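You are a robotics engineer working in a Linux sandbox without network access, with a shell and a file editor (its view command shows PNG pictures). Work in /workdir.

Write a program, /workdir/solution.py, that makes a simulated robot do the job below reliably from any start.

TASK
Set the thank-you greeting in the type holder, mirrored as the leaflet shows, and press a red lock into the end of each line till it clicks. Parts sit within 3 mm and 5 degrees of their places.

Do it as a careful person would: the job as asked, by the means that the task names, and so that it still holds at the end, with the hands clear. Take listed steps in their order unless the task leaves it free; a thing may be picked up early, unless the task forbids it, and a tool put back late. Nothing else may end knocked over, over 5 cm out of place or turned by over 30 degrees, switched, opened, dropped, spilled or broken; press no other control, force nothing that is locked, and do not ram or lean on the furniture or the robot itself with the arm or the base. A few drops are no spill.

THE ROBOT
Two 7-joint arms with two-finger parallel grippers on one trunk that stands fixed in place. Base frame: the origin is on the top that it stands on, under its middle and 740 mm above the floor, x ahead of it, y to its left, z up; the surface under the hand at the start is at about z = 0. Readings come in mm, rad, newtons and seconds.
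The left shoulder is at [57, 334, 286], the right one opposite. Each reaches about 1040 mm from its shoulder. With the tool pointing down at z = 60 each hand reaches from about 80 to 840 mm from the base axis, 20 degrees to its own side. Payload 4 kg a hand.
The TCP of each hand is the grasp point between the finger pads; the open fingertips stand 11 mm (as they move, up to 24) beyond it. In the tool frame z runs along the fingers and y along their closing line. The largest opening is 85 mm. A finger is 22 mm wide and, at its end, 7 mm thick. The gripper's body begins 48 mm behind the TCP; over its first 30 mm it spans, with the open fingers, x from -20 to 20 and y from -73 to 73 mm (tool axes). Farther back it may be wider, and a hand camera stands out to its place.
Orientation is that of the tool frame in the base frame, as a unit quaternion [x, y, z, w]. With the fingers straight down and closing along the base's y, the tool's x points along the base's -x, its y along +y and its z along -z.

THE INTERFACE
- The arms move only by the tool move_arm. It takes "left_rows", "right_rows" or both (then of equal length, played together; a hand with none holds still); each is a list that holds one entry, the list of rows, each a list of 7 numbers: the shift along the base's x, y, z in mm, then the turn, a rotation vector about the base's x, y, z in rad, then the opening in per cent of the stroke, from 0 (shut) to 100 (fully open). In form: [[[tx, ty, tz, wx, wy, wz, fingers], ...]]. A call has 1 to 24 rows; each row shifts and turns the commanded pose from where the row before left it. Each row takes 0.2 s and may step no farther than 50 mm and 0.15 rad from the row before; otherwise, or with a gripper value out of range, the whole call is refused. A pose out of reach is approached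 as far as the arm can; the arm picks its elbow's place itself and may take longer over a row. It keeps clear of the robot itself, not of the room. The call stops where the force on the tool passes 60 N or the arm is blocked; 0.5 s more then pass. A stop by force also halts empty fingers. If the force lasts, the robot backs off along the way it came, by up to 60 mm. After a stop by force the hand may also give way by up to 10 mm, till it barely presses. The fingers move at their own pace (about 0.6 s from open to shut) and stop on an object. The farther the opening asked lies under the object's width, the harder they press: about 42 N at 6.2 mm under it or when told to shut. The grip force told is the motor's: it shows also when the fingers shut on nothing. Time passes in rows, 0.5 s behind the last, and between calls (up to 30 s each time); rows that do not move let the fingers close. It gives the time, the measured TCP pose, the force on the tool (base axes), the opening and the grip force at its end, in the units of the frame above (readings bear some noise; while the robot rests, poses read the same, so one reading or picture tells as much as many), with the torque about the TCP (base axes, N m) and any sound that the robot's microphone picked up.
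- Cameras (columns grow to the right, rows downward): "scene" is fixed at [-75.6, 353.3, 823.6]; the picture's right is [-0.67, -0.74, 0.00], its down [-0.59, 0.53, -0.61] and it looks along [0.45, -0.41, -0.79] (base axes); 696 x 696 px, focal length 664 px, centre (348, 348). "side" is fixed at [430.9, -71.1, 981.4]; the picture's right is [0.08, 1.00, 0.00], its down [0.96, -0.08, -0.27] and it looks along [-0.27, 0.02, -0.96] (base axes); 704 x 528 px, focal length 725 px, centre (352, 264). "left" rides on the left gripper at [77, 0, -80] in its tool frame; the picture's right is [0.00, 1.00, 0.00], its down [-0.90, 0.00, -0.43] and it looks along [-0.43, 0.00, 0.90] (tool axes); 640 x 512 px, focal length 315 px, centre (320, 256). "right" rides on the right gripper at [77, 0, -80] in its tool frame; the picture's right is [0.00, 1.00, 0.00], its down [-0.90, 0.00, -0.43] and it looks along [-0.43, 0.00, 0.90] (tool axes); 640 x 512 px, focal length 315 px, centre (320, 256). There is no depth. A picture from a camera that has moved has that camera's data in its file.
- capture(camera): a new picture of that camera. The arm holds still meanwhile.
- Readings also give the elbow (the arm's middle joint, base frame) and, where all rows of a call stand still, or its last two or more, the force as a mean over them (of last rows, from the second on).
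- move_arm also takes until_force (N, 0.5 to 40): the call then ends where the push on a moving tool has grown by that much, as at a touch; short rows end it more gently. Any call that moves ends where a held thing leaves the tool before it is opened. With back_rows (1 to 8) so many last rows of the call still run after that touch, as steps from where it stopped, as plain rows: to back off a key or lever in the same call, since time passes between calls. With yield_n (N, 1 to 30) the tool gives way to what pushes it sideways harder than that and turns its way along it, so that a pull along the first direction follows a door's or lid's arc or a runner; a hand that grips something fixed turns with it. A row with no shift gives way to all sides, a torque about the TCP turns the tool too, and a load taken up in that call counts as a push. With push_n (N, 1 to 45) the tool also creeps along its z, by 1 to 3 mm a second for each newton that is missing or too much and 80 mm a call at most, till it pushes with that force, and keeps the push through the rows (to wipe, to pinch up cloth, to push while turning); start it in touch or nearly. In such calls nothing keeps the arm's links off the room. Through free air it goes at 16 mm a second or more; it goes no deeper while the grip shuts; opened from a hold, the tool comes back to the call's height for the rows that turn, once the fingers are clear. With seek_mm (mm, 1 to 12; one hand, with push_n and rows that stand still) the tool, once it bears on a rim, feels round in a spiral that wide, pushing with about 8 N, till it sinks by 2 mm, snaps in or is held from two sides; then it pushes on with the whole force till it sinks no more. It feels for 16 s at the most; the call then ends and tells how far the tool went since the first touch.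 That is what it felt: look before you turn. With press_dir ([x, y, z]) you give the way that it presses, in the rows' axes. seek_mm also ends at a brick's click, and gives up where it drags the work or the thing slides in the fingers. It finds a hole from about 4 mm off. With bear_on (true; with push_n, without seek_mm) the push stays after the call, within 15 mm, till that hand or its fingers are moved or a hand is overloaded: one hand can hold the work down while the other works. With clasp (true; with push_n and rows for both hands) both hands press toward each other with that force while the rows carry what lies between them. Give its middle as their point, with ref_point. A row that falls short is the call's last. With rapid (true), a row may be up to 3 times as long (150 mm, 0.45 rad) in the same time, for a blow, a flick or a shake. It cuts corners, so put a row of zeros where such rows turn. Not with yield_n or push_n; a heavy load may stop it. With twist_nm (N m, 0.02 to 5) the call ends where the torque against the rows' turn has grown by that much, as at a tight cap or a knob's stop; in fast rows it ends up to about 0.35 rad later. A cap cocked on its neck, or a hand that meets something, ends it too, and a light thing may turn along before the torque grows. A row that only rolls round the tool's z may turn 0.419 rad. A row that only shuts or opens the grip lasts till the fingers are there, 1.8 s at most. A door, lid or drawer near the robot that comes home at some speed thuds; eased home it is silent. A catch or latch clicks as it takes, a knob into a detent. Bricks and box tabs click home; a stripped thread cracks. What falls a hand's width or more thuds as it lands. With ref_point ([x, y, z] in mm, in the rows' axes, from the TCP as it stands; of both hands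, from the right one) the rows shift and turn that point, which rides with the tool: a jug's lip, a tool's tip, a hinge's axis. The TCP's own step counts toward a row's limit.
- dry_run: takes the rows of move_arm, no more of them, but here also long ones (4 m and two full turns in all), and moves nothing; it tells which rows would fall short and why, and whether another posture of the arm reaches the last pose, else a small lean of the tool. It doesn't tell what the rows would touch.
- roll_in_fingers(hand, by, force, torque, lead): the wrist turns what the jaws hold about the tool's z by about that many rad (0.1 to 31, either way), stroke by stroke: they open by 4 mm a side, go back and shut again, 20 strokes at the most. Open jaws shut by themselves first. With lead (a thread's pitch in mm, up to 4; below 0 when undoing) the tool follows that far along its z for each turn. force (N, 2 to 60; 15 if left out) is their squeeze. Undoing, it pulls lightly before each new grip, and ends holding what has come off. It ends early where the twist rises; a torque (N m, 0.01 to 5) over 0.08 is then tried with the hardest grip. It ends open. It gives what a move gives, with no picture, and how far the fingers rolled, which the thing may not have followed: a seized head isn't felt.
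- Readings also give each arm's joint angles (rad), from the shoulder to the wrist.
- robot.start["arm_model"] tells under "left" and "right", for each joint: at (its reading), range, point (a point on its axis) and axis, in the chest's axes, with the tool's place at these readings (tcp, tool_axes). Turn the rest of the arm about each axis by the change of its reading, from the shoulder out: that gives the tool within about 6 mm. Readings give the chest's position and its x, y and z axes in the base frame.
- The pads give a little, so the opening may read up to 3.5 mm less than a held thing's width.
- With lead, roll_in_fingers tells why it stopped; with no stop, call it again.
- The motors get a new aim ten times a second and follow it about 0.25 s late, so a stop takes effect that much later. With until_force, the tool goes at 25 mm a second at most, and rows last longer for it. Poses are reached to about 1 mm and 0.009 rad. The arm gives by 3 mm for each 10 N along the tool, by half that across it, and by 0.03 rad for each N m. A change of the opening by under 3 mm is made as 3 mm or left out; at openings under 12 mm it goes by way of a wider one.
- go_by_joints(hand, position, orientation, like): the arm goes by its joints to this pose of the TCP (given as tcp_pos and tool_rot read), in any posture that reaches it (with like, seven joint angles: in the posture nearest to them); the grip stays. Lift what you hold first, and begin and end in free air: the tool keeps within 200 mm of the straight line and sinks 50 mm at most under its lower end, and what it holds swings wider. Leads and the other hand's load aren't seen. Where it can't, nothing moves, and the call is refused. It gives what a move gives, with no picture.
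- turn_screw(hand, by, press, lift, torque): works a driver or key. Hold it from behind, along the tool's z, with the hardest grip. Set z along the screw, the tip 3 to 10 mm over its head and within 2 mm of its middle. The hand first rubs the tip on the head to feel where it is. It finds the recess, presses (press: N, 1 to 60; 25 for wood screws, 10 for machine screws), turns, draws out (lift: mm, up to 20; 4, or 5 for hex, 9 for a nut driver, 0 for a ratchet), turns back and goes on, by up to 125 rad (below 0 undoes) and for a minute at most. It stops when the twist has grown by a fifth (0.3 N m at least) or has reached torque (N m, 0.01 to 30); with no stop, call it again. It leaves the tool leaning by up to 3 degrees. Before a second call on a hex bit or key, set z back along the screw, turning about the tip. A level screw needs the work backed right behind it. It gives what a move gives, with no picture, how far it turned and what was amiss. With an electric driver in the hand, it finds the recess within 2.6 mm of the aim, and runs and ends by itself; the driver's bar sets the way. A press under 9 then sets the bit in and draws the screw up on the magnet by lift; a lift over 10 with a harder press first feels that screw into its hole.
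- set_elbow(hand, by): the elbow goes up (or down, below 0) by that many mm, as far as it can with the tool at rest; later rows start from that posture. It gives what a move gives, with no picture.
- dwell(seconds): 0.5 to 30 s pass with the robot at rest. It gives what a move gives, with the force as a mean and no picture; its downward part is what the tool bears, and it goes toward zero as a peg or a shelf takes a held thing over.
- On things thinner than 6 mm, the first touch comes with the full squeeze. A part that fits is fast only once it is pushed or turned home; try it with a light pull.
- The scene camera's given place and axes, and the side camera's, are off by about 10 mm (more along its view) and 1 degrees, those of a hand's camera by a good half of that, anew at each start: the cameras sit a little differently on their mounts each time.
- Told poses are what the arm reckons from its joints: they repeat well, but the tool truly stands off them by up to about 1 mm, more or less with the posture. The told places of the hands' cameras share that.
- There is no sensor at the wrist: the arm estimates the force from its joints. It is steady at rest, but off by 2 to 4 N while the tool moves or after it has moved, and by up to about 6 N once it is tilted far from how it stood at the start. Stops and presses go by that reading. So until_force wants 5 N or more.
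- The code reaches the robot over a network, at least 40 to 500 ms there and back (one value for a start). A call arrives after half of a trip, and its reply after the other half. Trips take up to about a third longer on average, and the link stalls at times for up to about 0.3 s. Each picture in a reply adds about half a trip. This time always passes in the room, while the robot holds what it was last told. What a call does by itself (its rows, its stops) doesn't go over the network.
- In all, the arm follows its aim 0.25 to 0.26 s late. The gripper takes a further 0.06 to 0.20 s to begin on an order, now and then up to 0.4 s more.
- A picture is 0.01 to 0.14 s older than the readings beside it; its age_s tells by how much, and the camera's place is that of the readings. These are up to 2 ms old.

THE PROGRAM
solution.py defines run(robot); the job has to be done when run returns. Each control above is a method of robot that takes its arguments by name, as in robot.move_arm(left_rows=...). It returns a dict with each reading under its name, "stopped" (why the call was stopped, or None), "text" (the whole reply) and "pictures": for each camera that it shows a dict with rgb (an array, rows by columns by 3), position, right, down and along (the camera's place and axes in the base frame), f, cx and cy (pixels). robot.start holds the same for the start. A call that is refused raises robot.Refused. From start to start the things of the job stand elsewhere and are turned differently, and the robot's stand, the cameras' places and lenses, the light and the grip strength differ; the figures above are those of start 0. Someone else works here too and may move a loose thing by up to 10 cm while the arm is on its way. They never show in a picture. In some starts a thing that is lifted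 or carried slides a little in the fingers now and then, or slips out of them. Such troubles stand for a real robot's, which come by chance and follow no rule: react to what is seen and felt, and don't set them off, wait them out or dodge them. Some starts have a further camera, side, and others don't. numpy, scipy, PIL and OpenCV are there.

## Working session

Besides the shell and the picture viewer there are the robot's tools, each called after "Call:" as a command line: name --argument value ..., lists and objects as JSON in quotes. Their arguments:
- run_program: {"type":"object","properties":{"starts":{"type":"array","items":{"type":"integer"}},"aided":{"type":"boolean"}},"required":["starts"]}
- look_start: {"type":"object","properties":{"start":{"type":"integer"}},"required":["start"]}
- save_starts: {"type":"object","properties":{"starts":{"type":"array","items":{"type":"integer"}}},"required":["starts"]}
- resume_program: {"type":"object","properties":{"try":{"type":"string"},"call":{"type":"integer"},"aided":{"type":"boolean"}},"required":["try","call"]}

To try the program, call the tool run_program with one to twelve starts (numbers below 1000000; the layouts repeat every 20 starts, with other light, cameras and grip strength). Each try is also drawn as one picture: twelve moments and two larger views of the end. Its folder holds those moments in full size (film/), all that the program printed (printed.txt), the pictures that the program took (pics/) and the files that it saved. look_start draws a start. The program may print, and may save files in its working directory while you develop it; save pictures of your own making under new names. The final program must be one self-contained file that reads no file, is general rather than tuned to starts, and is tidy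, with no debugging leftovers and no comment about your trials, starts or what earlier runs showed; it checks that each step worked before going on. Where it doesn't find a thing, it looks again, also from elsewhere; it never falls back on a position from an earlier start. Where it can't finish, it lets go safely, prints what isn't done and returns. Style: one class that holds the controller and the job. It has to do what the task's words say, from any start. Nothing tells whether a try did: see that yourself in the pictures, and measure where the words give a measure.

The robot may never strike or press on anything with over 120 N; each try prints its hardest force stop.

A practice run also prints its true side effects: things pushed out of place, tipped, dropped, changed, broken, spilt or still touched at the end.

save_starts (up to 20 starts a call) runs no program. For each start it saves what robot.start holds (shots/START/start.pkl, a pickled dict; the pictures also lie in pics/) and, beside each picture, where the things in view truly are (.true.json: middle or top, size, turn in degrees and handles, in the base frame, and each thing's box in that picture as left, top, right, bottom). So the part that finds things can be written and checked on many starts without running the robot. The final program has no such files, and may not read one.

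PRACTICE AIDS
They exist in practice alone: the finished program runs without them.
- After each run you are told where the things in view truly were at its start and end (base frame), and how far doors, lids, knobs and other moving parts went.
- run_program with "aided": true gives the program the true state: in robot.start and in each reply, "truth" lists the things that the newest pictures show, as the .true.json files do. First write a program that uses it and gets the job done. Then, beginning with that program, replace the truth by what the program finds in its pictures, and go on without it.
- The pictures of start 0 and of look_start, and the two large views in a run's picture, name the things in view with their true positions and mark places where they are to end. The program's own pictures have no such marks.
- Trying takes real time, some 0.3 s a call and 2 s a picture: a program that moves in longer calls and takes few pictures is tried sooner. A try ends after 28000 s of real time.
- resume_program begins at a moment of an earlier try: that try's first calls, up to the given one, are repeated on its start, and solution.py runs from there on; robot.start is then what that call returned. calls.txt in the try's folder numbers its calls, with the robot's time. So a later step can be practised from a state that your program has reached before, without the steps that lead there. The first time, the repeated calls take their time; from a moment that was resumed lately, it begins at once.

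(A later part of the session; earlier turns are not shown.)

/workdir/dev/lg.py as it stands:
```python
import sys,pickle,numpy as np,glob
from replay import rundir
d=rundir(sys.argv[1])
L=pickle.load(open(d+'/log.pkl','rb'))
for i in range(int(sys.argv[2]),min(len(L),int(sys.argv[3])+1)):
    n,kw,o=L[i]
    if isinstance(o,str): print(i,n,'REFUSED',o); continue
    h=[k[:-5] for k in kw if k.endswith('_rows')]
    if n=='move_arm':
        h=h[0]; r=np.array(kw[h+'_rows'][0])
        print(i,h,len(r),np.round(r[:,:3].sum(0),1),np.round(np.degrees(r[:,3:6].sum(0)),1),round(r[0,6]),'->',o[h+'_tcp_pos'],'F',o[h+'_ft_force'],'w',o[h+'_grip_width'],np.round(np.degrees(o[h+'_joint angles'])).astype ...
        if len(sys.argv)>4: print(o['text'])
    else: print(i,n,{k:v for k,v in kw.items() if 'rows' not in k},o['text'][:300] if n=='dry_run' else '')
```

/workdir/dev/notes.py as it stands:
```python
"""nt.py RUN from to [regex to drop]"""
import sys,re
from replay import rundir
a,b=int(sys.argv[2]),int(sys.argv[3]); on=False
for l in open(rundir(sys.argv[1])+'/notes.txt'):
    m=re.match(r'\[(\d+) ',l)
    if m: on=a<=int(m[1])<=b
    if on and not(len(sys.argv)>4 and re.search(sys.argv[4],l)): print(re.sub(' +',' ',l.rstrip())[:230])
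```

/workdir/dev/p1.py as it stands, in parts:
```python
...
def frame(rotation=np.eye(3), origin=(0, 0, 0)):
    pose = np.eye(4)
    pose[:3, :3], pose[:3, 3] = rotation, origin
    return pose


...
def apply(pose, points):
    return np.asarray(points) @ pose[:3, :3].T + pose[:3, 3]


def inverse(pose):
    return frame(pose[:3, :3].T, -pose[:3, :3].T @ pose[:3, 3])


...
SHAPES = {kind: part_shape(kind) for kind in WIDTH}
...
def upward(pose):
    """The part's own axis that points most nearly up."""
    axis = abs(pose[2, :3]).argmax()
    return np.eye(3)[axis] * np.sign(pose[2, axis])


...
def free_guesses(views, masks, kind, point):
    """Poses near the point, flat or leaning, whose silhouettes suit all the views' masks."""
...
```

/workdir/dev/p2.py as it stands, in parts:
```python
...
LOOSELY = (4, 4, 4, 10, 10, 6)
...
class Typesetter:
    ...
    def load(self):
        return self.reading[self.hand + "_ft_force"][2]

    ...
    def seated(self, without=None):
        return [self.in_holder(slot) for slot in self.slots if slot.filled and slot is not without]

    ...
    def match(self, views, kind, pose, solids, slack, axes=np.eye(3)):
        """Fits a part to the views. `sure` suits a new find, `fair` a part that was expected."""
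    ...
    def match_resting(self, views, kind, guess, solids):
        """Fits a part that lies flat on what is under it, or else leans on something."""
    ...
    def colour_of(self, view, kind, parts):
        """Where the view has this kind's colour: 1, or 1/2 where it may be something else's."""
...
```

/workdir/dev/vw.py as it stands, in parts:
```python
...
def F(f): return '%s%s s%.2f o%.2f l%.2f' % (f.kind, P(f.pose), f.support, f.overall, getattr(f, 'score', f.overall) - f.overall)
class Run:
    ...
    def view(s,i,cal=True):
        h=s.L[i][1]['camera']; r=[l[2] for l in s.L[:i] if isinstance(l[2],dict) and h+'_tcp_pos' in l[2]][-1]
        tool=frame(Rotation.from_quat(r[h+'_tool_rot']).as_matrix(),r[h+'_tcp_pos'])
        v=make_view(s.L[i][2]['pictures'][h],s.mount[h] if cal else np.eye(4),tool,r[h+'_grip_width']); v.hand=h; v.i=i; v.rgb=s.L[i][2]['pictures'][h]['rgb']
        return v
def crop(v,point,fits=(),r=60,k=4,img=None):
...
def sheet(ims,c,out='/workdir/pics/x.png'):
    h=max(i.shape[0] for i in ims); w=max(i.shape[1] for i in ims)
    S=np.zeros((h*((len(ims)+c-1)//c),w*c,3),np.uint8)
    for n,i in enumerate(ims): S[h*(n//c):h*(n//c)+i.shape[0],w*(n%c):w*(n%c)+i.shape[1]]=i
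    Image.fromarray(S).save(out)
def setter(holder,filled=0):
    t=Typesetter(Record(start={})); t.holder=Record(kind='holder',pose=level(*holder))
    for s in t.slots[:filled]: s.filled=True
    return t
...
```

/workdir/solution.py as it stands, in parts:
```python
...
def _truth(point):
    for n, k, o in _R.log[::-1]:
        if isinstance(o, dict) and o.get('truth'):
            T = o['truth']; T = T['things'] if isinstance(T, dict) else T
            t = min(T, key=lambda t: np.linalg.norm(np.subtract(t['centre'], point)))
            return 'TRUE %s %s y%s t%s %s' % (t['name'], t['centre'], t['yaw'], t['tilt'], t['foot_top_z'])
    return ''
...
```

```bash
cd /workdir; sed -i "s/t\['name'\], t\['centre'\], t\['yaw'\], t\['tilt'\], t\['foot_top_z'\])/t['name'], t['centre'], t.get('yaw'), t.get('tilt'), t.get('foot_top_z'))/" dev/tail.py; grep -n "TRUE %s" dev/tail.py; python3 dev/notes.py 14.5 340 454 "fingers|last" | cut -c1-330
```

```text
57:            return 'TRUE %s %s y%s t%s %s' % (t['name'], t['centre'], t.get('yaw'), t.get('tilt'), t.get('foot_top_z'))
[342 677s] DROP O (275.7 -44.2 98.6 y108.0 t144.6)
[345 681s] PRINT Trying again: dropped on purpose.
[349 688s] holder True holder(260.8 -73.2 -0.7 y168.0 t0.1) s0.85 o0.87 l0.00
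[349 688s] survey right
[349 688s] inspect ['T', 'H', 'A', 'N', 'K', 'heart', 'Y'] min 9
[349 688s] search O
[352 703s] survey right
 lock(221.5 116.9 13.0 y-46.8 t90.0) s0.84 o0.81 l0.92
[352 703s] examine O [259. -73. 18.]
[358 720s] survey right
[358 720s] survey right
[358 720s] survey right
[358 720s] => | TRUE letter o block [260.0, -73.0, 20.0] y61.0 t90 [6.0, 34.0]
[360 738s] survey right
 lock(220.9 117.2 13.1 y134.5 t101.3) s0.80 o0.80 l1.00
[362 742s] survey right
 U(333.7 135.0 16.3 y-108.7 t0.0) s0.91 o0.88 l0.97
 lock(323.6 197.7 12.9 y-62.9 t90.0) s0.88 o0.85 l1.00
 lock(221.9 116.9 14.4 y133.2 t98.8) s0.81 o0.84 l1.00
[364 746s] survey right
 border(233.5 -280.6 16.4 y-89.9 t0.1) s0.86 o0.89 l0.87
 heart(275.6 -321.8 16.3 y65.3 t0.0) s0.78 o0.79 l0.93
[367 752s] survey right
 U(333.3 135.4 16.2 y-108.5 t0.0) s0.83 o0.80 l0.93
 lock(221.4 117.3 13.0 y-46.1 t90.0) s0.81 o0.84 l1.00
[369 755s] survey right
[371 759s] survey right
 U(333.7 135.1 16.3 y-109.0 t0.0) s0.92 o0.92 l0.97
 lock(195.1 320.3 7.7 y-73.8 t103.5) s0.74 o0.77 l1.00
 lock(221.7 116.9 13.0 y-46.9 t90.0) s0.72 o0.80 l1.00
 lock(323.8 198.1 13.0 y-62.2 t90.0) s0.77 o0.81 l1.00
[374 764s] survey right
 border(233.7 -280.1 16.3 y-90.0 t0.0) s0.94 o0.93 l0.92
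 heart(275.6 -321.1 16.3 y65.3 t0.0) s0.75 o0.79 l0.96
 heart(461.5 -247.1 16.2 y-89.4 t15.3) s0.50 o0.44 l0.96 ?
[378 772s] survey right
 U(334.3 134.4 16.3 y-109.2 t0.1) s0.76 o0.83 l0.93
 lock(221.9 116.7 13.0 y-46.6 t90.0) s0.84 o0.83 l1.00
 lock(324.1 198.0 13.0 y-62.6 t90.0) s0.79 o0.83 l1.00
 lock(194.6 322.3 6.9 y104.4 t90.0) s0.79 o0.79 l1.00
[380 777s] survey right
 lock(323.4 198.2 12.9 y-62.6 t90.0) s0.83 o0.84 l1.00
 lock(194.2 322.3 7.0 y103.8 t90.0) s0.79 o0.82 l1.00
[384 785s] survey right
 border(233.6 -280.5 16.2 y-89.9 t0.1) s0.91 o0.88 l0.90
 heart(275.7 -321.6 16.3 y65.2 t0.0) s0.81 o0.76 l0.95
[386 790s] survey right
 border(233.9 -280.8 16.3 y-89.9 t0.0) s0.88 o0.87 l0.93
 heart(276.0 -321.8 16.3 y65.4 t0.0) s0.80 o0.81 l0.96
[389 809s] survey right
 U(334.2 134.9 16.3 y-108.6 t0.0) s0.86 o0.82 l0.86
 lock(222.0 116.5 12.9 y-47.0 t90.0) s0.80 o0.80 l1.00
[389 809s] examine O [260. -74. 18.]
[396 827s] => O(260.4 -71.6 19.6 y72.9 t90.1) s0.53 o0.59 l0.64 | O(260.4 -71.5 19.6 y72.7 t90.5) s0.52 o0.59 l0.64 up[1, 0, 0] lean0 O(259.3 -71.8 19.9 y72.8 t174.6) s0.44 o0.45 l0.63 up[0, 0, -1] lean5 TRUE letter o block [260.0
[396 827s] PLAN O right O (260.4 -71.6 19.6 y72.9 t90.1) -> (280.0 105.0 20.0 y60.0 t90.0) pitch 0 cost 0 [0, 22, 69] [0, 41, 93]
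[399 836s] confirm O (260.4 -71.6 19.6 y72.9 t90.1)
[399 836s] -> O(262.4 -72.0 24.8 y72.0 t89.5) s0.67 o0.81 l0.70 O(262.4 -72.0 24.8 y72.0 t89.5) s0.67 o0.81 l0.70 H [-2.16, -1.6, 26.91, -73.89, -66.18, -73.82]
[401 839s] lower 0.8 xy [-0.2 0. ]
[405 843s] survey right
[408 856s] holder True holder(261.1 -73.2 -0.5 y168.0 t0.1) s0.85 o0.85 l0.00
[408 856s] survey right
[408 856s] inspect ['T', 'H', 'A', 'N', 'K', 'heart', 'Y'] min 9
[408 856s] search O
[410 871s] survey right
 lock(221.6 116.9 12.9 y-46.8 t90.0) s0.83 o0.81 l1.00
[410 871s] examine O [261. -72. 18.]
[416 888s] survey right
[416 888s] survey right
[416 888s] survey right
[416 888s] => | TRUE letter o block [261.0, -73.0, 20.0] y74.0 t90 [6.0, 34.0]
[418 906s] survey right
 lock(221.7 116.7 12.9 y-46.8 t90.0) s0.84 o0.81 l1.00
[420 909s] survey right
 border(233.5 -280.1 16.4 y-89.9 t0.1) s0.86 o0.88 l0.88
[422 914s] survey right
[424 918s] survey right
 U(333.7 135.4 16.3 y-108.6 t0.0) s0.91 o0.89 l0.98
 lock(194.6 322.4 7.0 y105.2 t90.0) s0.77 o0.78 l1.00
 lock(221.6 117.3 13.0 y-46.3 t90.0) s0.90 o0.84 l1.00
 lock(323.7 198.4 13.0 y-62.8 t90.0) s0.89 o0.85 l1.00
[424 918s] examine O [342. 288. 18.]
[430 936s] survey right
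 U(334.0 134.8 16.3 y-108.1 t0.1) s0.78 o0.78 l0.94
 lock(324.2 198.1 13.0 y-63.0 t90.0) s0.88 o0.85 l1.00
[430 936s] survey right
 lock(193.9 321.3 6.9 y103.8 t90.0) s0.85 o0.84 l0.87
[430 936s] survey right
 lock(324.8 197.6 13.0 y-62.9 t90.0) s0.82 o0.82 l1.00
[430 936s] => | TRUE line lock [324.0, 198.0, 13.0] y-65.0 t90 [6.0, 20.0]
[432 956s] survey right
 U(333.4 135.4 16.3 y-108.7 t0.0) s0.84 o0.84 l0.95
 lock(323.0 198.4 13.0 y-62.2 t90.0) s0.80 o0.80 l1.00
 lock(221.6 117.4 13.0 y-46.7 t90.0) s0.84 o0.82 l1.00
 lock(193.9 321.9 7.0 y104.3 t90.0) s0.74 o0.85 l1.00
[436 962s] survey right
 border(233.4 -280.3 16.3 y-90.0 t0.0) s0.94 o0.93 l0.92
 heart(275.4 -321.3 16.3 y65.4 t0.0) s0.76 o0.78 l0.96
[439 968s] survey right
 U(333.8 135.2 16.3 y-109.0 t0.0) s0.92 o0.91 l0.97
 lock(195.3 320.7 7.6 y-73.7 t103.4) s0.74 o0.77 l1.00
 lock(221.8 117.2 13.0 y-47.1 t90.0) s0.73 o0.82 l1.00
 lock(323.9 198.1 13.0 y-62.2 t90.0) s0.80 o0.84 l1.00
[439 968s] examine O [312. 354. 18.]
[453 1001s] survey left
 lock(194.2 321.5 6.9 y104.8 t90.0) s0.71 o0.77 l1.00
[453 1001s] survey left
 lock(323.9 196.9 13.0 y-62.5 t90.1) s0.87 o0.86 l1.00
[453 1001s] survey left
 lock(194.2 321.5 6.9 y104.7 t90.0) s0.75 o0.79 l1.00
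 File "solution.py", line 1745, in run
 _plain_run(_R)
 ~~~~~~~~~~^^^^
 File "solution.py", line 1663, in run
 Typesetter(robot).run()
 ~~~~~~~~~~~~~~~~~~~~~^^
 File "solution.py", line 1651, in run
 self.persist(self.advance, tries=8)
 ~~~~~~~~~~~~^^^^^^^^^^^^^^^^^^^^^^^
 File "solution.py", line 1586, in persist
 return step(*arguments)
 File "solution.py", line 1632, in advance
 self.fill(slot)
 ~~~~~~~~~^^^^^^
 File "solution.py", line 1540, in fill
 self.search(slot.kind)
 ~~~~~~~~~~~^^^^^^^^^^^
 File "solution.py", line 1698, in new
 r = old(self, *a, **k)
 File "solution.py", line 1269, in search
 self.examine(kind, point)
 ~~~~~~~~~~~~^^^^^^^^^^^^^
 File "solution.py", line 1699, in new
 if after: after(self, r, *a, **k)
 ~~~~~^^^^^^^^^^^^^^^^^^
 File "solution.py", line 1727, in <lambda>
 _wrap('examine', before=lambda s, k, p: (_M.clear(), _note('examine', k, np.round(p))), after=lambda s, r, k, p: _note(' =>', *[_f(m) for m in s.loose[-1:] if hasattr(m, 'matches') and len(m.matches) > 1 and distance(m.pose, shif
 ~~~~~~^^^
 File "solution.py", line 1720, in _truth
 return 'TRUE %s %s y%s t%s %s' % (t['name'], t['centre'], t['yaw'], t['tilt'], t['foot_top_z'])
 ~^^^^^^^
KeyError: 'yaw'
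```

```bash
cd /workdir; python3 dev/notes.py 14.6 480 572 "fingers|last" | cut -c1-300
```

```text
[482 914s] DROP lock (181.9 29.5 94.5 y49.6 t157.7)
[485 917s] PRINT Trying again: dropped on purpose.
[488 928s] holder True holder(250.4 -65.9 0.0 y-10.4 t0.2) s0.75 o0.79 l0.00
[488 928s] survey right
[488 928s] inspect ['T', 'H', 'A', 'N', 'K', 'heart', 'Y', 'O', 'U', 'heart', 'border'] min 9
[488 928s] search lock
[491 945s] survey right
 lock(149.1 7.6 7.0 y123.8 t90.0) s0.79 o0.82 l1.00 ?
[494 951s] survey right
 lock(148.8 7.9 7.0 y123.6 t90.0) s0.60 o0.74 l1.00
[494 951s] examine lock [149. 8. 7.]
[500 968s] survey right
 lock(150.2 5.8 7.9 y-55.5 t103.7) s0.86 o0.83 l1.00 ?
[500 968s] survey right
 lock(149.1 7.9 6.9 y123.9 t90.0) s0.77 o0.79 l1.00
[500 968s] survey right
[500 968s] => | TRUE line lock [148.0, 8.0, 7.0] y-57.0 t90 [0.0, 14.0]
[500 968s] PLAN lock right lock (183.8 159.9 16.1 y90.0 t0.1) -> slot pitch 0 cost 18 [0, 41, -14] [0, 22, 78]
[503 979s] confirm lock (183.8 159.9 16.1 y90.0 t0.1)
[503 979s] -> lock(183.8 159.8 16.0 y90.0 t0.1) s0.83 o0.86 l1.00 H
[505 982s] lower -0.6 xy [0.3 0.3]
[509 989s] held 1 lock(193.3 -13.9 52.7 y-10.0 t1.6) s0.66 o0.77 l1.00 change [0.09, 0.16, 0.17, 0.1, -1.17, -0.21]
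[509 989s] holder True holder(250.9 -65.5 0.2 y-10.3 t0.2) s0.77 o0.79 l0.00
[511 991s] lower 0.1 xy [-0.2 0.1]
[512 993s] lower 0.4 xy [-0.4 0.7] touch
[515 995s] holder True holder(250.8 -65.2 -0.0 y-10.4 t0.2) s0.72 o0.76 l0.00
[515 995s] confirm lock (194.2 -13.0 16.7 y-10.5 t0.1)
[515 995s] -> lock(193.9 -13.1 16.0 y-10.3 t0.0) s0.77 o0.84 l0.92 lock(197.4 -13.4 22.9 y-10.7 t0.0) s0.47 o0.52 l0.95 H [-65.42, 41.01, 15.85, -0.11, -0.11, 0.05]
[518 999s] lower 1.2 xy [-0.1 -0.7] touch
[522 1003s] heard snap [[3.2, 0.7, 1.1], [-1.8, -5.1, 24.1]]
[524 1004s] examine lock [149. 8. 7.]
[531 1021s] survey right
 lock(150.5 5.4 8.3 y-54.7 t103.8) s0.88 o0.82 l1.00 ?
[531 1021s] survey right
 lock(149.1 7.4 6.9 y124.2 t90.0) s0.75 o0.80 l1.00
[531 1021s] survey right
[531 1021s] => | TRUE line lock [148.0, 8.0, 7.0] y-57.0 t90 [0.0, 14.0]
[531 1021s] PLAN lock left lock (149.1 7.4 6.9 y124.2 t90.0) -> (220.0 -216.7 16.0 y-120.0 t0.0) pitch -30 cost 137 [-7, 63, -8] [82, -58, -12]
[542 1044s] confirm lock (149.1 7.4 6.9 y124.2 t90.0)
[542 1044s] -> lock(148.3 8.2 6.9 y123.2 t90.0) s0.72 o0.80 l1.00 H
[544 1046s] lower -0.1 xy [-0.2 0.7]
[555 1062s] held 1 lock(220.1 -215.9 74.5 y-120.0 t1.6) s0.76 o0.89 l1.00 change [0.55, -0.01, -0.41, -0.02, -1.4, 0.08]
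[558 1066s] lower 7.1 xy [ 0.2 -0.3] touch
[558 1066s] PRINT Trying again: something is in the way under the lock.
[559 1067s] PRINT Giving up: there is no room to put the lock down.
[561 1072s] lower 34.6 xy [ 0.3 -0.1] touch
[571 1091s] PRINT Not done: lock, lock.
```

```bash
cd /workdir; python3 dev/notes.py 14.7 358 491 "fingers|last|^ [A-Za-z]*\(" | cut -c1-330
```

```text
[359 742s] DROP O (261.3 10.8 102.3 y35.1 t132.7)
[362 746s] PRINT Trying again: dropped on purpose.
[368 762s] holder True holder(228.5 -93.0 0.1 y172.7 t0.0) s0.83 o0.83 l0.00
[368 762s] survey right
 lock(190.9 59.0 16.0 y87.2 t0.1) s0.75 o0.83 l1.00
[368 762s] inspect ['T', 'H', 'A', 'N', 'K', 'heart', 'Y'] min 9
[368 762s] search O
[371 778s] survey right
 U(245.2 118.7 16.3 y-91.6 t0.0) s0.87 o0.87 l0.93
 lock(193.4 204.8 13.0 y-138.4 t90.0) s0.79 o0.80 l1.00
 lock(193.2 120.7 15.9 y88.0 t0.0) s0.85 o0.79 l1.00
 lock(190.6 58.5 16.0 y87.1 t0.0) s0.80 o0.75 l1.00
[371 778s] examine O [299. -12. 18.]
[377 796s] => O(298.2 -11.7 12.7 y15.5 t179.9) s0.83 o0.81 l0.70 | O(298.2 -11.7 12.7 y15.6 t179.4) s0.83 o0.82 l0.70 up[0, 0, -1] lean1 O(298.0 -11.6 12.3 y18.8 t105.6) s0.40 o0.40 l0.47 up[1, 0, 0] lean16 TRUE letter o block [27
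[377 796s] PLAN O right O (298.2 -11.7 12.7 y15.5 t179.9) -> (280.0 74.0 19.0 y-0.0 t90.0) pitch -30 cost 90 [-20, 64, -24] [-54, -73, -23]
[381 808s] confirm O (298.2 -11.7 12.7 y15.5 t179.9)
[381 808s] -> O(298.5 -12.4 12.5 y15.5 t179.0) s0.88 o0.87 l0.70 O(298.5 -12.4 12.5 y-164.5 t179.0) s0.88 o0.87 l0.70 H
[383 812s] lower -0.0 xy [-0.1 0.5]
[396 831s] held 1 O(280.6 73.4 77.5 y0.1 t89.7) s0.68 o0.80 l0.70 change [0.08, -0.07, -0.23, 0.03, 0.17, -0.08]
[398 835s] lower 0.4 xy [-0.1 0.8] touch
[400 838s] PLAN O right O (279.9 74.8 19.0 y0.2 t90.0) -> (300.0 114.0 16.3 y-0.0 t0.0) pitch -30 cost 90 [-11, 82, -17] [-52, -69, -14]
[410 854s] confirm O (279.9 74.8 19.0 y0.2 t90.0)
[410 854s] -> O(279.7 75.3 19.0 y-179.6 t90.1) s0.78 o0.85 l0.80 O(279.7 75.3 19.0 y0.4 t90.1) s0.78 o0.85 l0.78 H
[412 858s] lower 1.2 xy [-0.3 -0.1]
[418 868s] STOP stopped (right hand): the held thing left the tool; the commanded pose is now the measured one
[423 880s] holder True holder(228.2 -93.0 0.1 y172.7 t0.0) s0.83 o0.83 l0.00
[423 880s] survey right
 lock(190.7 59.1 15.9 y87.4 t0.1) s0.81 o0.85 l1.00
[423 880s] inspect ['T', 'H', 'A', 'N', 'K', 'heart', 'Y'] min 9
[423 880s] search O
[426 895s] survey right
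 U(245.2 118.5 16.3 y-92.5 t0.0) s0.92 o0.79 l0.98
 lock(193.5 204.7 13.0 y-138.4 t90.0) s0.88 o0.88 l1.00
 lock(190.8 58.5 16.0 y87.8 t0.0) s0.90 o0.88 l1.00
 lock(193.1 120.6 16.0 y85.5 t0.0) s0.60 o0.71 l1.00
[426 895s] examine O [287. 259. 18.]
[432 913s] survey right
 lock(198.7 201.9 16.0 y43.2 t180.0) s0.56 o0.53 l0.88
[432 913s] survey right
[432 913s] survey right
 lock(193.5 204.9 13.0 y-138.5 t90.0) s0.62 o0.75 l1.00
[432 913s] => | TRUE heart type block [260.0, 196.0, 18.0] y-36.0 t90 [6.0, 30.0]
[434 931s] survey right
 U(245.4 118.6 16.3 y-92.4 t0.0) s0.92 o0.90 l0.98
 lock(193.6 204.8 13.0 y-138.6 t90.0) s0.85 o0.86 l1.00
 lock(191.0 58.7 16.0 y87.4 t0.0) s0.89 o0.84 l1.00
 lock(193.3 120.7 16.0 y87.3 t0.0) s0.89 o0.89 l1.00
[436 934s] survey right
 U(245.2 118.8 16.3 y-92.0 t0.0) s0.92 o0.87 l0.93
 lock(193.4 204.8 13.0 y-138.8 t90.0) s0.85 o0.82 l1.00
 lock(193.1 120.8 15.9 y-92.2 t0.0) s0.84 o0.79 l1.00
 lock(190.7 58.6 16.0 y86.5 t0.0) s0.84 o0.79 l1.00
[438 937s] survey right
 lock(193.1 120.5 15.9 y87.7 t0.0) s0.73 o0.81 l1.00
 lock(190.8 58.4 16.0 y88.0 t0.1) s0.80 o0.79 l1.00
[440 942s] survey right
 U(245.5 118.2 16.3 y-92.2 t0.0) s0.92 o0.91 l0.93
 lock(191.2 58.4 16.0 y88.1 t0.1) s0.71 o0.75 l1.00
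 lock(193.7 204.7 13.0 y-138.4 t90.0) s0.64 o0.70 l1.00
 lock(193.5 120.4 16.0 y87.8 t0.1) s0.81 o0.82 l1.00
[442 946s] survey right
 U(245.4 118.4 16.3 y-92.2 t0.0) s0.90 o0.86 l0.94
 lock(193.3 120.7 16.0 y87.4 t0.1) s0.84 o0.85 l1.00
 lock(193.7 204.7 13.0 y-137.8 t90.0) s0.81 o0.83 l1.00
 lock(192.5 52.8 12.5 y-89.3 t81.0) s0.88 o0.85 l1.00
[442 946s] examine O [258. 266. 18.]
[448 966s] survey right
 lock(193.4 204.7 12.9 y-138.5 t90.0) s0.85 o0.82 l1.00
[448 966s] survey right
 lock(193.8 204.7 13.0 y-138.6 t90.0) s0.83 o0.85 l0.99
[448 966s] survey right
 lock(193.6 204.8 13.1 y-137.9 t90.0) s0.92 o0.90 l1.00
[448 966s] => | TRUE heart type block [260.0, 196.0, 18.0] y-36.0 t90 [6.0, 30.0]
[450 986s] survey right
 lock(190.7 58.7 15.9 y87.8 t0.0) s0.79 o0.78 l1.00
[452 989s] survey right
 border(180.5 -317.5 16.4 y-96.1 t0.1) s0.90 o0.93 l0.92
[454 994s] survey right
 border(180.5 -317.1 16.4 y-96.2 t0.1) s0.93 o0.92 l0.89
[456 998s] survey right
 border(180.6 -317.0 16.3 y-96.1 t0.1) s0.96 o0.94 l0.94
[458 1002s] survey right
 border(180.3 -316.9 16.3 y-96.2 t0.1) s0.94 o0.93 l0.89
[460 1006s] survey right
 border(180.4 -316.8 16.4 y-96.1 t0.1) s0.93 o0.93 l0.91
[464 1024s] survey right
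 U(245.3 118.7 16.3 y-92.2 t0.0) s0.90 o0.75 l0.97
 lock(193.7 205.0 13.0 y-138.9 t90.0) s0.80 o0.82 l1.00
 lock(191.0 58.8 16.0 y87.7 t0.0) s0.63 o0.70 l1.00
 lock(193.3 120.6 16.0 y87.7 t0.0) s0.80 o0.76 l1.00
[466 1027s] survey right
 U(245.3 118.7 16.3 y-92.2 t0.0) s0.93 o0.91 l0.97
 lock(193.5 204.8 12.9 y-138.4 t90.0) s0.70 o0.78 l1.00
 lock(190.9 58.9 16.0 y87.9 t0.0) s0.89 o0.84 l1.00
 lock(193.2 120.7 16.0 y-92.6 t0.0) s0.91 o0.89 l1.00
[468 1030s] survey right
 U(245.2 119.0 16.3 y-92.0 t0.0) s0.92 o0.87 l0.93
 lock(193.1 121.0 15.9 y87.9 t0.0) s0.77 o0.75 l1.00
 lock(189.5 60.2 15.9 y87.8 t174.3) s0.61 o0.57 l1.00
[470 1033s] survey right
 U(245.6 119.4 16.3 y-92.5 t0.0) s0.90 o0.89 l0.93
 lock(193.3 121.3 15.9 y-92.4 t0.1) s0.71 o0.82 l1.00
 lock(193.7 205.6 13.0 y-138.4 t90.0) s0.68 o0.75 l1.00
 lock(190.9 59.1 16.0 y-92.1 t0.1) s0.80 o0.78 l1.00
[472 1038s] survey right
 U(245.1 118.5 16.3 y-92.5 t0.0) s0.91 o0.89 l0.95
 lock(193.5 204.9 13.0 y-138.2 t90.0) s0.82 o0.84 l1.00
 lock(193.2 120.8 16.0 y88.2 t0.1) s0.84 o0.84 l1.00
 lock(190.8 58.7 16.0 y89.9 t0.1) s0.56 o0.68 l1.00
[474 1041s] survey right
 U(245.6 118.6 16.3 y-92.7 t0.0) s0.88 o0.87 l0.95
 lock(191.6 53.1 12.1 y-92.2 t80.3) s0.52 o0.80 l1.00
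 lock(193.4 120.9 16.0 y87.6 t0.1) s0.84 o0.81 l1.00
 lock(194.0 204.5 13.0 y-138.0 t90.0) s0.65 o0.80 l1.00
[477 1047s] survey right
 lock(190.9 59.0 15.9 y87.6 t0.0) s0.76 o0.71 l1.00
[479 1050s] survey right
 lock(483.8 -281.7 13.7 y83.2 t100.8) s0.67 o0.72 l0.99 ?
[481 1054s] survey right
 border(180.6 -317.1 16.3 y-96.1 t0.0) s0.94 o0.93 l0.94
[483 1058s] survey right
 border(180.5 -316.9 16.4 y-96.1 t0.1) s0.95 o0.93 l0.95
[485 1077s] survey right
[487 1080s] survey right
 border(180.5 -316.6 16.4 y-96.1 t0.1) s0.94 o0.93 l0.91
[487 1080s] PRINT Giving up: no O is to be seen.
[490 1092s] PRINT Not done: O, U, heart, border, lock, lock, lock.
```

```bash
cd /workdir; ls runs/014_start6/film | head -20; python3 - <<'E'
import sys; sys.path.insert(0,'dev')
from vw import *
for run,idx,H,n in (('12.1',(450,455,460,465),(234.5,-1,0,-178),12),('14.6',(557,558),(250.5,-65.3,0,-10.3),12),('9.1',(294,341,347),(235,-1,0,-178),12)):
    L=load(run); t=setter(H,n)
    for i in idx:
        _,kw,o=L[i]; h=[k[:-5] for k in kw if k.endswith('_rows')][0]
        T=frame(Rotation.from_quat(o[h+'_tool_rot']).as_matrix(),o[h+'_tcp_pos'])
        pts=np.vstack([apply(s.pose,SHAPES[s.kind].points) for s in t.seated()+[t.holder]])
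        q=apply(inverse(T),pts); q=q[abs(q[:,1])<50]
        out=[]
        for z in range(-40,-200,-20):
            m=(q[:,2]<=z)&(q[:,2]>z-20)
            out.append('%4.0f'%q[m,0].max() if m.any() else '   -')
        print(run,i,h,T[:3,3],T[:3,2].round(2),o[h+'_ft_force'],o[h+'_moment'],*out)
E
```

```text
00_0s.png
01_42s.png
02_87s.png
03_125s.png
04_177s.png
05_258s.png
06_368s.png
07_504s.png
08_701s.png
09_819s.png
10_962s.png
11_1091s.png
12.1 450 right [259.8 139.1  36.9] [ 0.    0.88 -0.47] [-1.5, 2.5, 1.0] [-0.33, 0.08, -0.16]  -56  -49  -52  -68  -73  -87  -95    -
12.1 455 right [240.3 137.5  37.5] [-0.    0.89 -0.47] [-1.6, 2.4, -1.9] [-0.02, -0.06, -0.21]  -56  -48  -52  -67  -73  -86  -94    -
12.1 460 right [220.1 137.1  37.7] [-0.    0.89 -0.47] [-1.7, 3.5, -0.8] [-0.16, -0.03, -0.21]  -56  -48  -52  -67  -73  -86  -94    -
12.1 465 right [219.6 158.3  32.6] [ 0.    0.88 -0.47] [-3.5, 1.6, 4.5] [-0.41, -0.15, -0.48]    -  -62  -54  -57  -73  -78  -92  -99
14.6 557 left [ 230.7 -199.4   35.3] [-0.43 -0.76 -0.48] [1.6, 0.1, 0.5] [0.06, 0.05, -0.17]  -41  -42  -51  -63  -74  -85  -96    -
14.6 558 left [ 230.5 -199.3   34.9] [-0.43 -0.76 -0.49] [1.3, 1.2, 1.4] [0.07, -0.15, -0.07]  -41  -42  -51  -63  -74  -85  -96    -
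9.1 294 left [ 270.5 -143.5   29.9] [ 0.42 -0.73 -0.54] [1.6, -0.7, 3.4] [0.25, 0.18, -0.18]  -50  -43  -52  -65  -77  -90 -103 -115
9.1 341 left [ 269.7 -142.3   35.7] [ 0.44 -0.76 -0.48] [0.2, -2.0, 4.2] [0.43, 0.12, 0.18]  -51  -43  -51  -62  -73  -83  -94 -105
9.1 347 left [ 250.7 -163.1   28.4] [ 0.44 -0.76 -0.48] [-1.1, -2.0, 3.1] [0.4, -0.04, 0.32]    -  -56  -49  -55  -66  -77  -88  -99
```

View /workdir/runs/014_start6/film.png

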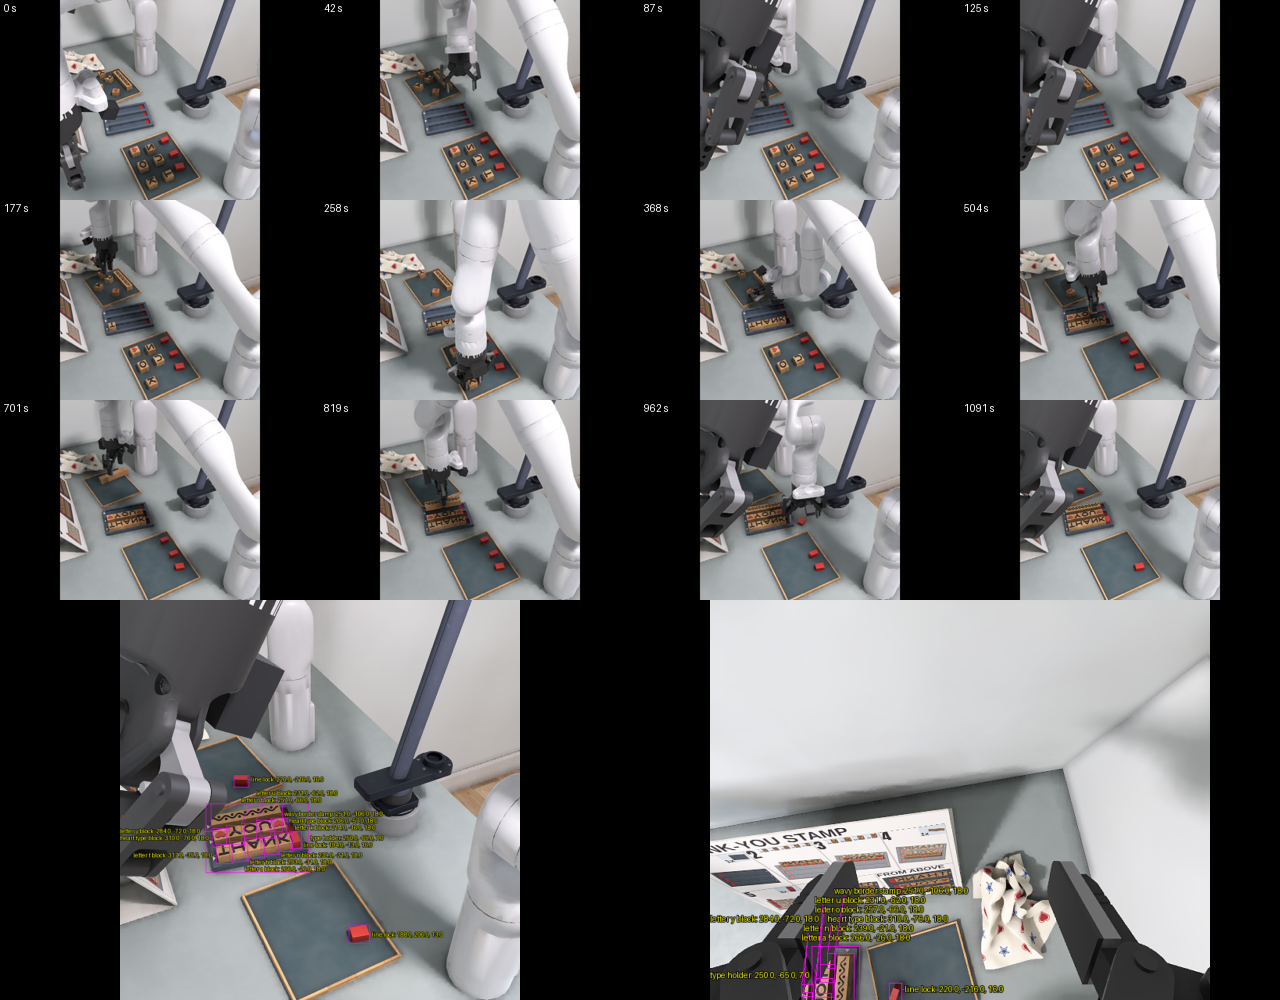

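```bash
cd /workdir; python3 dev/lg.py 14.7 413 420 | cut -c1-200; python3 dev/vw.py 14.7 3 426 434 440 442 464 470
```

```text
413 right 1 [0. 0. 0.] [0. 0. 0.] 0 -> [279.3, 88.0, 45.8] F [-1.5, -2.2, -1.7] w 28.1 [69, 59, -1, 68, 11, 82, 16] [197.0, 3.8, 502.0] 
414 right 3 [ 0.3  0.  46. ] [-0.1  0.2  0.4] 0 -> [279.9, 88.1, 91.8] F [-0.8, -1.7, -2.5] w 28.1 [68, 55, -1, 67, 12, 87, 17] [192.0, -10.0, 526.2] 
415 go_by_joints {'hand': 'right', 'position': [286.1793193663125, 87.24257812770716, 90.40081355657713], 'orientation': [0.6922665722277321, 0.7071961804957271, -0.003362192327564176, 0.1436288652432
416 go_by_joints {'hand': 'right', 'position': [288.4695771652707, 87.11706276879751, 89.81132886051398], 'orientation': [0.6849493751646276, 0.7179792952590333, 0.07384151865210409, 0.099486256156712
417 go_by_joints {'hand': 'right', 'position': [290.7129073719962, 86.98554378137848, 89.22277298347717], 'orientation': [0.6702031993172004, 0.7274830079877707, 0.1408584870401035, 0.0418930942140488
418 go_by_joints {'hand': 'right', 'position': [293.1482223789386, 87.39708725845327, 88.6697520160327], 'orientation': [0.6539919057306115, 0.7279609784929264, 0.20390010619559254, -0.028145119006499
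419 right 1 [0. 0. 0.] [0. 0. 0.] 100 -> [297.0, 87.5, 88.6] F [-1.1, -2.0, -1.7] w 85.1 [65, 31, 0, 116, 29, 17, 3] [155.8, -134.8, 646.0] 
420 go_by_joints {'hand': 'right', 'position': [291.532593522827, -3.1695335805886504, 91.4079198055785], 'orientation': [0.37420968023158224, 0.9263192897592453, 0.009536663606024221, 0.0425292921193
```

View /workdir/pics/x.png

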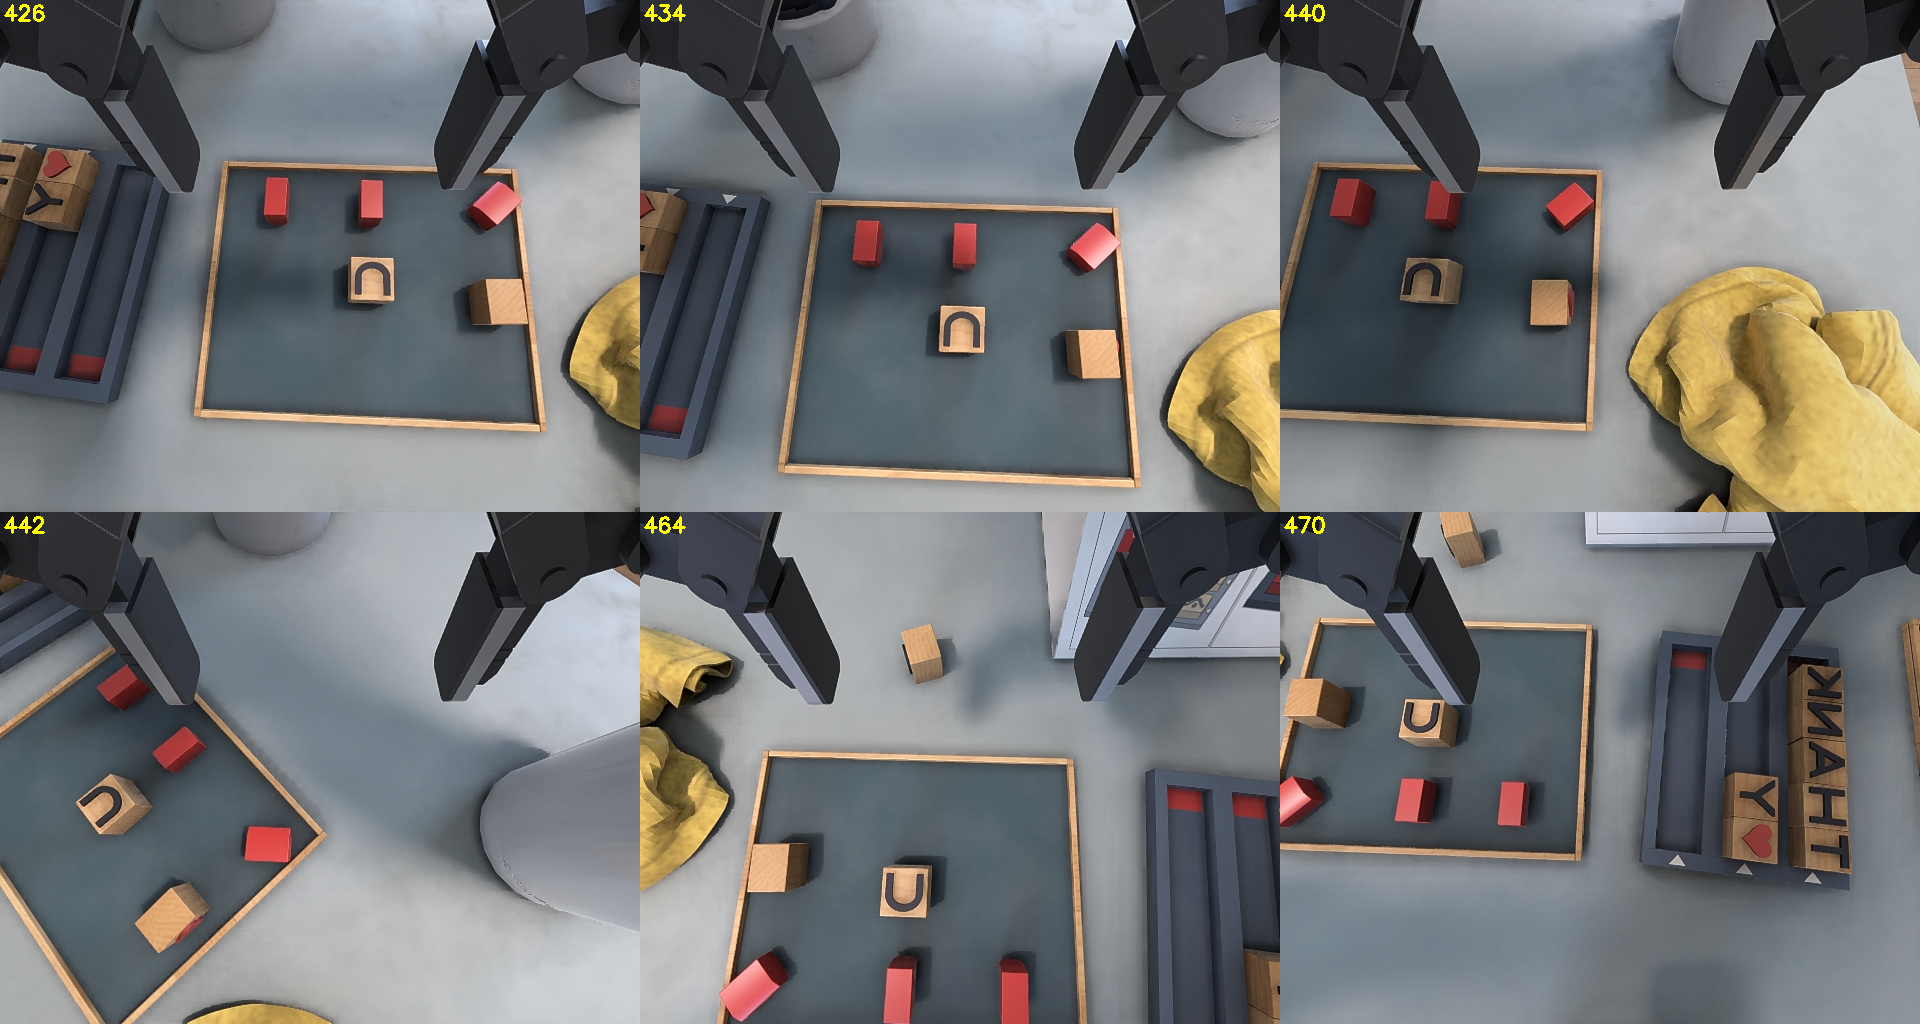

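```bash
cd /workdir; python3 - <<'E'
import sys; sys.path.insert(0,'dev')
from vw import *
R=Run('14.5'); ims=[]
for i in [c for c in R.caps if 352<c<=358 or 389<c<=405 or 410<c<=416]:
    ims.append(crop(R.view(i),(260,-73,20),r=70,k=2))
R=Run('14.6')
for i in [c for c in R.caps if 494<c<=500]:
    ims.append(crop(R.view(i),(148,8,7),r=70,k=2))
sheet(ims,6)
E
```

```text
(no output)
```

View /workdir/pics/x.png

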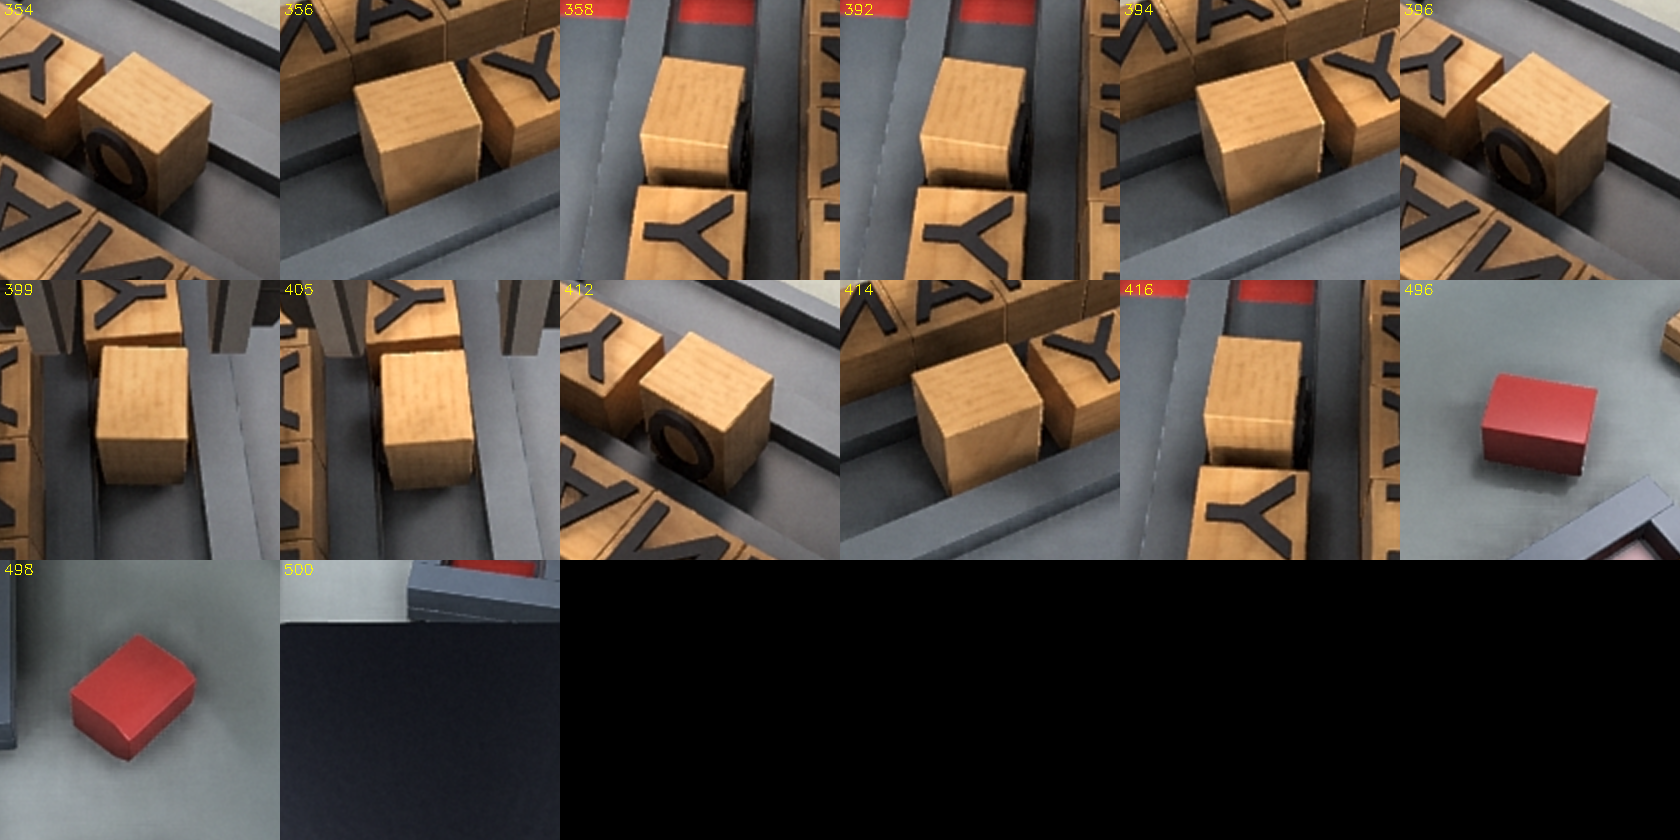

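```bash
cd /workdir; grep calibrated runs/014_start5/notes.txt; python3 - <<'E'
import sys; sys.path.insert(0,'dev')
from vw import *
R=Run('14.5'); t=setter((261,-73.2,0,168),7); ims=[]
for idx in ((354,356,358),(392,394,396),(412,414,416)):
    views=[R.view(i) for i in idx]; point=np.array([260.,-73,18]); kind='O'
    solids=t.solids(); masks=[t.colour_of(v,kind,[]) for v in views]
    fits=sorted((t.match(views,kind,g,solids,LOOSELY) for g in free_guesses(views,masks,kind,point)),key=lambda p:-p.score)
    print([v.hand for v in views],[F(f)+str(upward(f.pose)) for f in fits[:3]])
    part=t.match_resting(views,kind,fits[0].pose,solids); print(F(part),part.fair)
    ims+=[crop(v,point,[part],r=60,k=3) for v in views]
    for v in views: print('   single',F(t.match([v],kind,part.pose,solids,LOOSELY)))
v=R.view(399); p=t.match([v],kind,part.pose,solids,(3, 3, 0.25, 0.2, 0.2, 6)); print(F(p)); ims.append(crop(v,point,[p],r=60,k=3))
sheet(ims,5)
L=R.L
for i in (358,396,399,405,416):
    T=L[i][2].get('truth'); T=T['things'] if isinstance(T,dict) else T
    print([t for t in T if 'letter o' in t['name']])
E
```

```text
[18 40s] calibrated left [-0.6, -4.19, 4.76, -0.28, -0.13, -0.97] (260.3 -73.4 0.0 y168.0 t0.0)
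[39 107s] calibrated right [-5.16, -2.15, -1.05, -0.68, -0.54, -0.04] (261.2 -73.1 0.0 y168.0 t0.0)
['right', 'right', 'right'] ['O(260.5 -72.0 21.1 y-19.4 t178.0) s0.45 o0.44 l0.65[-0. -0. -1.]', 'O(260.5 -72.0 21.1 y160.6 t178.0) s0.45 o0.44 l0.65[-0. -0. -1.]', 'O(261.0 -71.6 19.8 y72.8 t90.7) s0.56 o0.61 l0.46[-1. -0. -0.]']
O(259.1 -69.5 18.5 y-19.1 t180.0) s0.40 o0.39 l0.64 False
   single O(258.4 -68.0 16.7 y-19.2 t177.8) s0.54 o0.58 l0.59
   single O(258.5 -72.1 15.7 y-21.3 t178.5) s0.41 o0.44 l0.69
   single O(258.8 -68.9 18.8 y-14.8 t178.7) s0.31 o0.42 l0.61
['right', 'right', 'right'] ['O(260.4 -71.5 19.6 y72.8 t90.6) s0.58 o0.62 l0.64[1. 0. 0.]', 'O(260.4 -71.5 19.6 y72.8 t90.6) s0.58 o0.61 l0.64[1. 0. 0.]', 'O(260.4 -71.5 19.6 y72.8 t90.6) s0.58 o0.62 l0.63[-1. -0. -0.]']
O(260.4 -71.7 19.7 y73.1 t90.0) s0.60 o0.61 l0.64 True
   single O(259.3 -71.1 20.9 y74.2 t94.4) s0.69 o0.68 l0.70
   single O(259.9 -72.2 19.8 y72.9 t87.9) s0.87 o0.85 l0.70
   single O(260.9 -71.9 19.9 y71.6 t89.9) s0.79 o0.79 l0.54
['right', 'right', 'right'] ['O(261.3 -71.6 19.8 y77.2 t89.7) s0.63 o0.63 l0.47[-1. -0. -0.]', 'O(261.3 -71.6 19.8 y77.2 t89.7) s0.63 o0.63 l0.47[1. 0. 0.]', 'O(261.3 -71.6 19.8 y77.2 t89.8) s0.63 o0.63 l0.47[-1. -0. -0.]']
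O(261.3 -71.6 19.9 y77.3 t90.0) s0.63 o0.63 l0.47 False
   single O(261.8 -71.5 19.8 y76.0 t90.0) s0.82 o0.78 l0.00
   single O(261.1 -71.8 20.2 y76.8 t87.9) s0.88 o0.87 l0.70
   single O(259.1 -71.6 21.9 y77.3 t91.6) s0.87 o0.87 l0.70
O(260.3 -71.7 19.9 y72.3 t90.0) s0.57 o0.65 l0.70
[{'name': 'letter o block', 'centre': [260.0, -73.0, 20.0], 'size': [28.0, 26.0, 23.0], 'yaw': 61.0, 'tilt': 90, 'foot_top_z': [6.0, 34.0]}]
[{'name': 'letter o block', 'centre': [260.0, -73.0, 20.0], 'size': [28.0, 26.0, 23.0], 'yaw': 61.0, 'tilt': 90, 'foot_top_z': [6.0, 34.0]}]
[{'name': 'letter o block', 'centre': [260.0, -73.0, 20.0], 'size': [28.0, 26.0, 23.0], 'yaw': 61.0, 'tilt': 90, 'foot_top_z': [6.0, 34.0]}]
[{'name': 'letter o block', 'centre': [261.0, -73.0, 20.0], 'size': [28.0, 26.0, 23.0], 'yaw': 74.0, 'tilt': 90, 'foot_top_z': [6.0, 34.0]}]
[{'name': 'letter o block', 'centre': [261.0, -73.0, 20.0], 'size': [28.0, 26.0, 23.0], 'yaw': 74.0, 'tilt': 90, 'foot_top_z': [6.0, 34.0]}]
```

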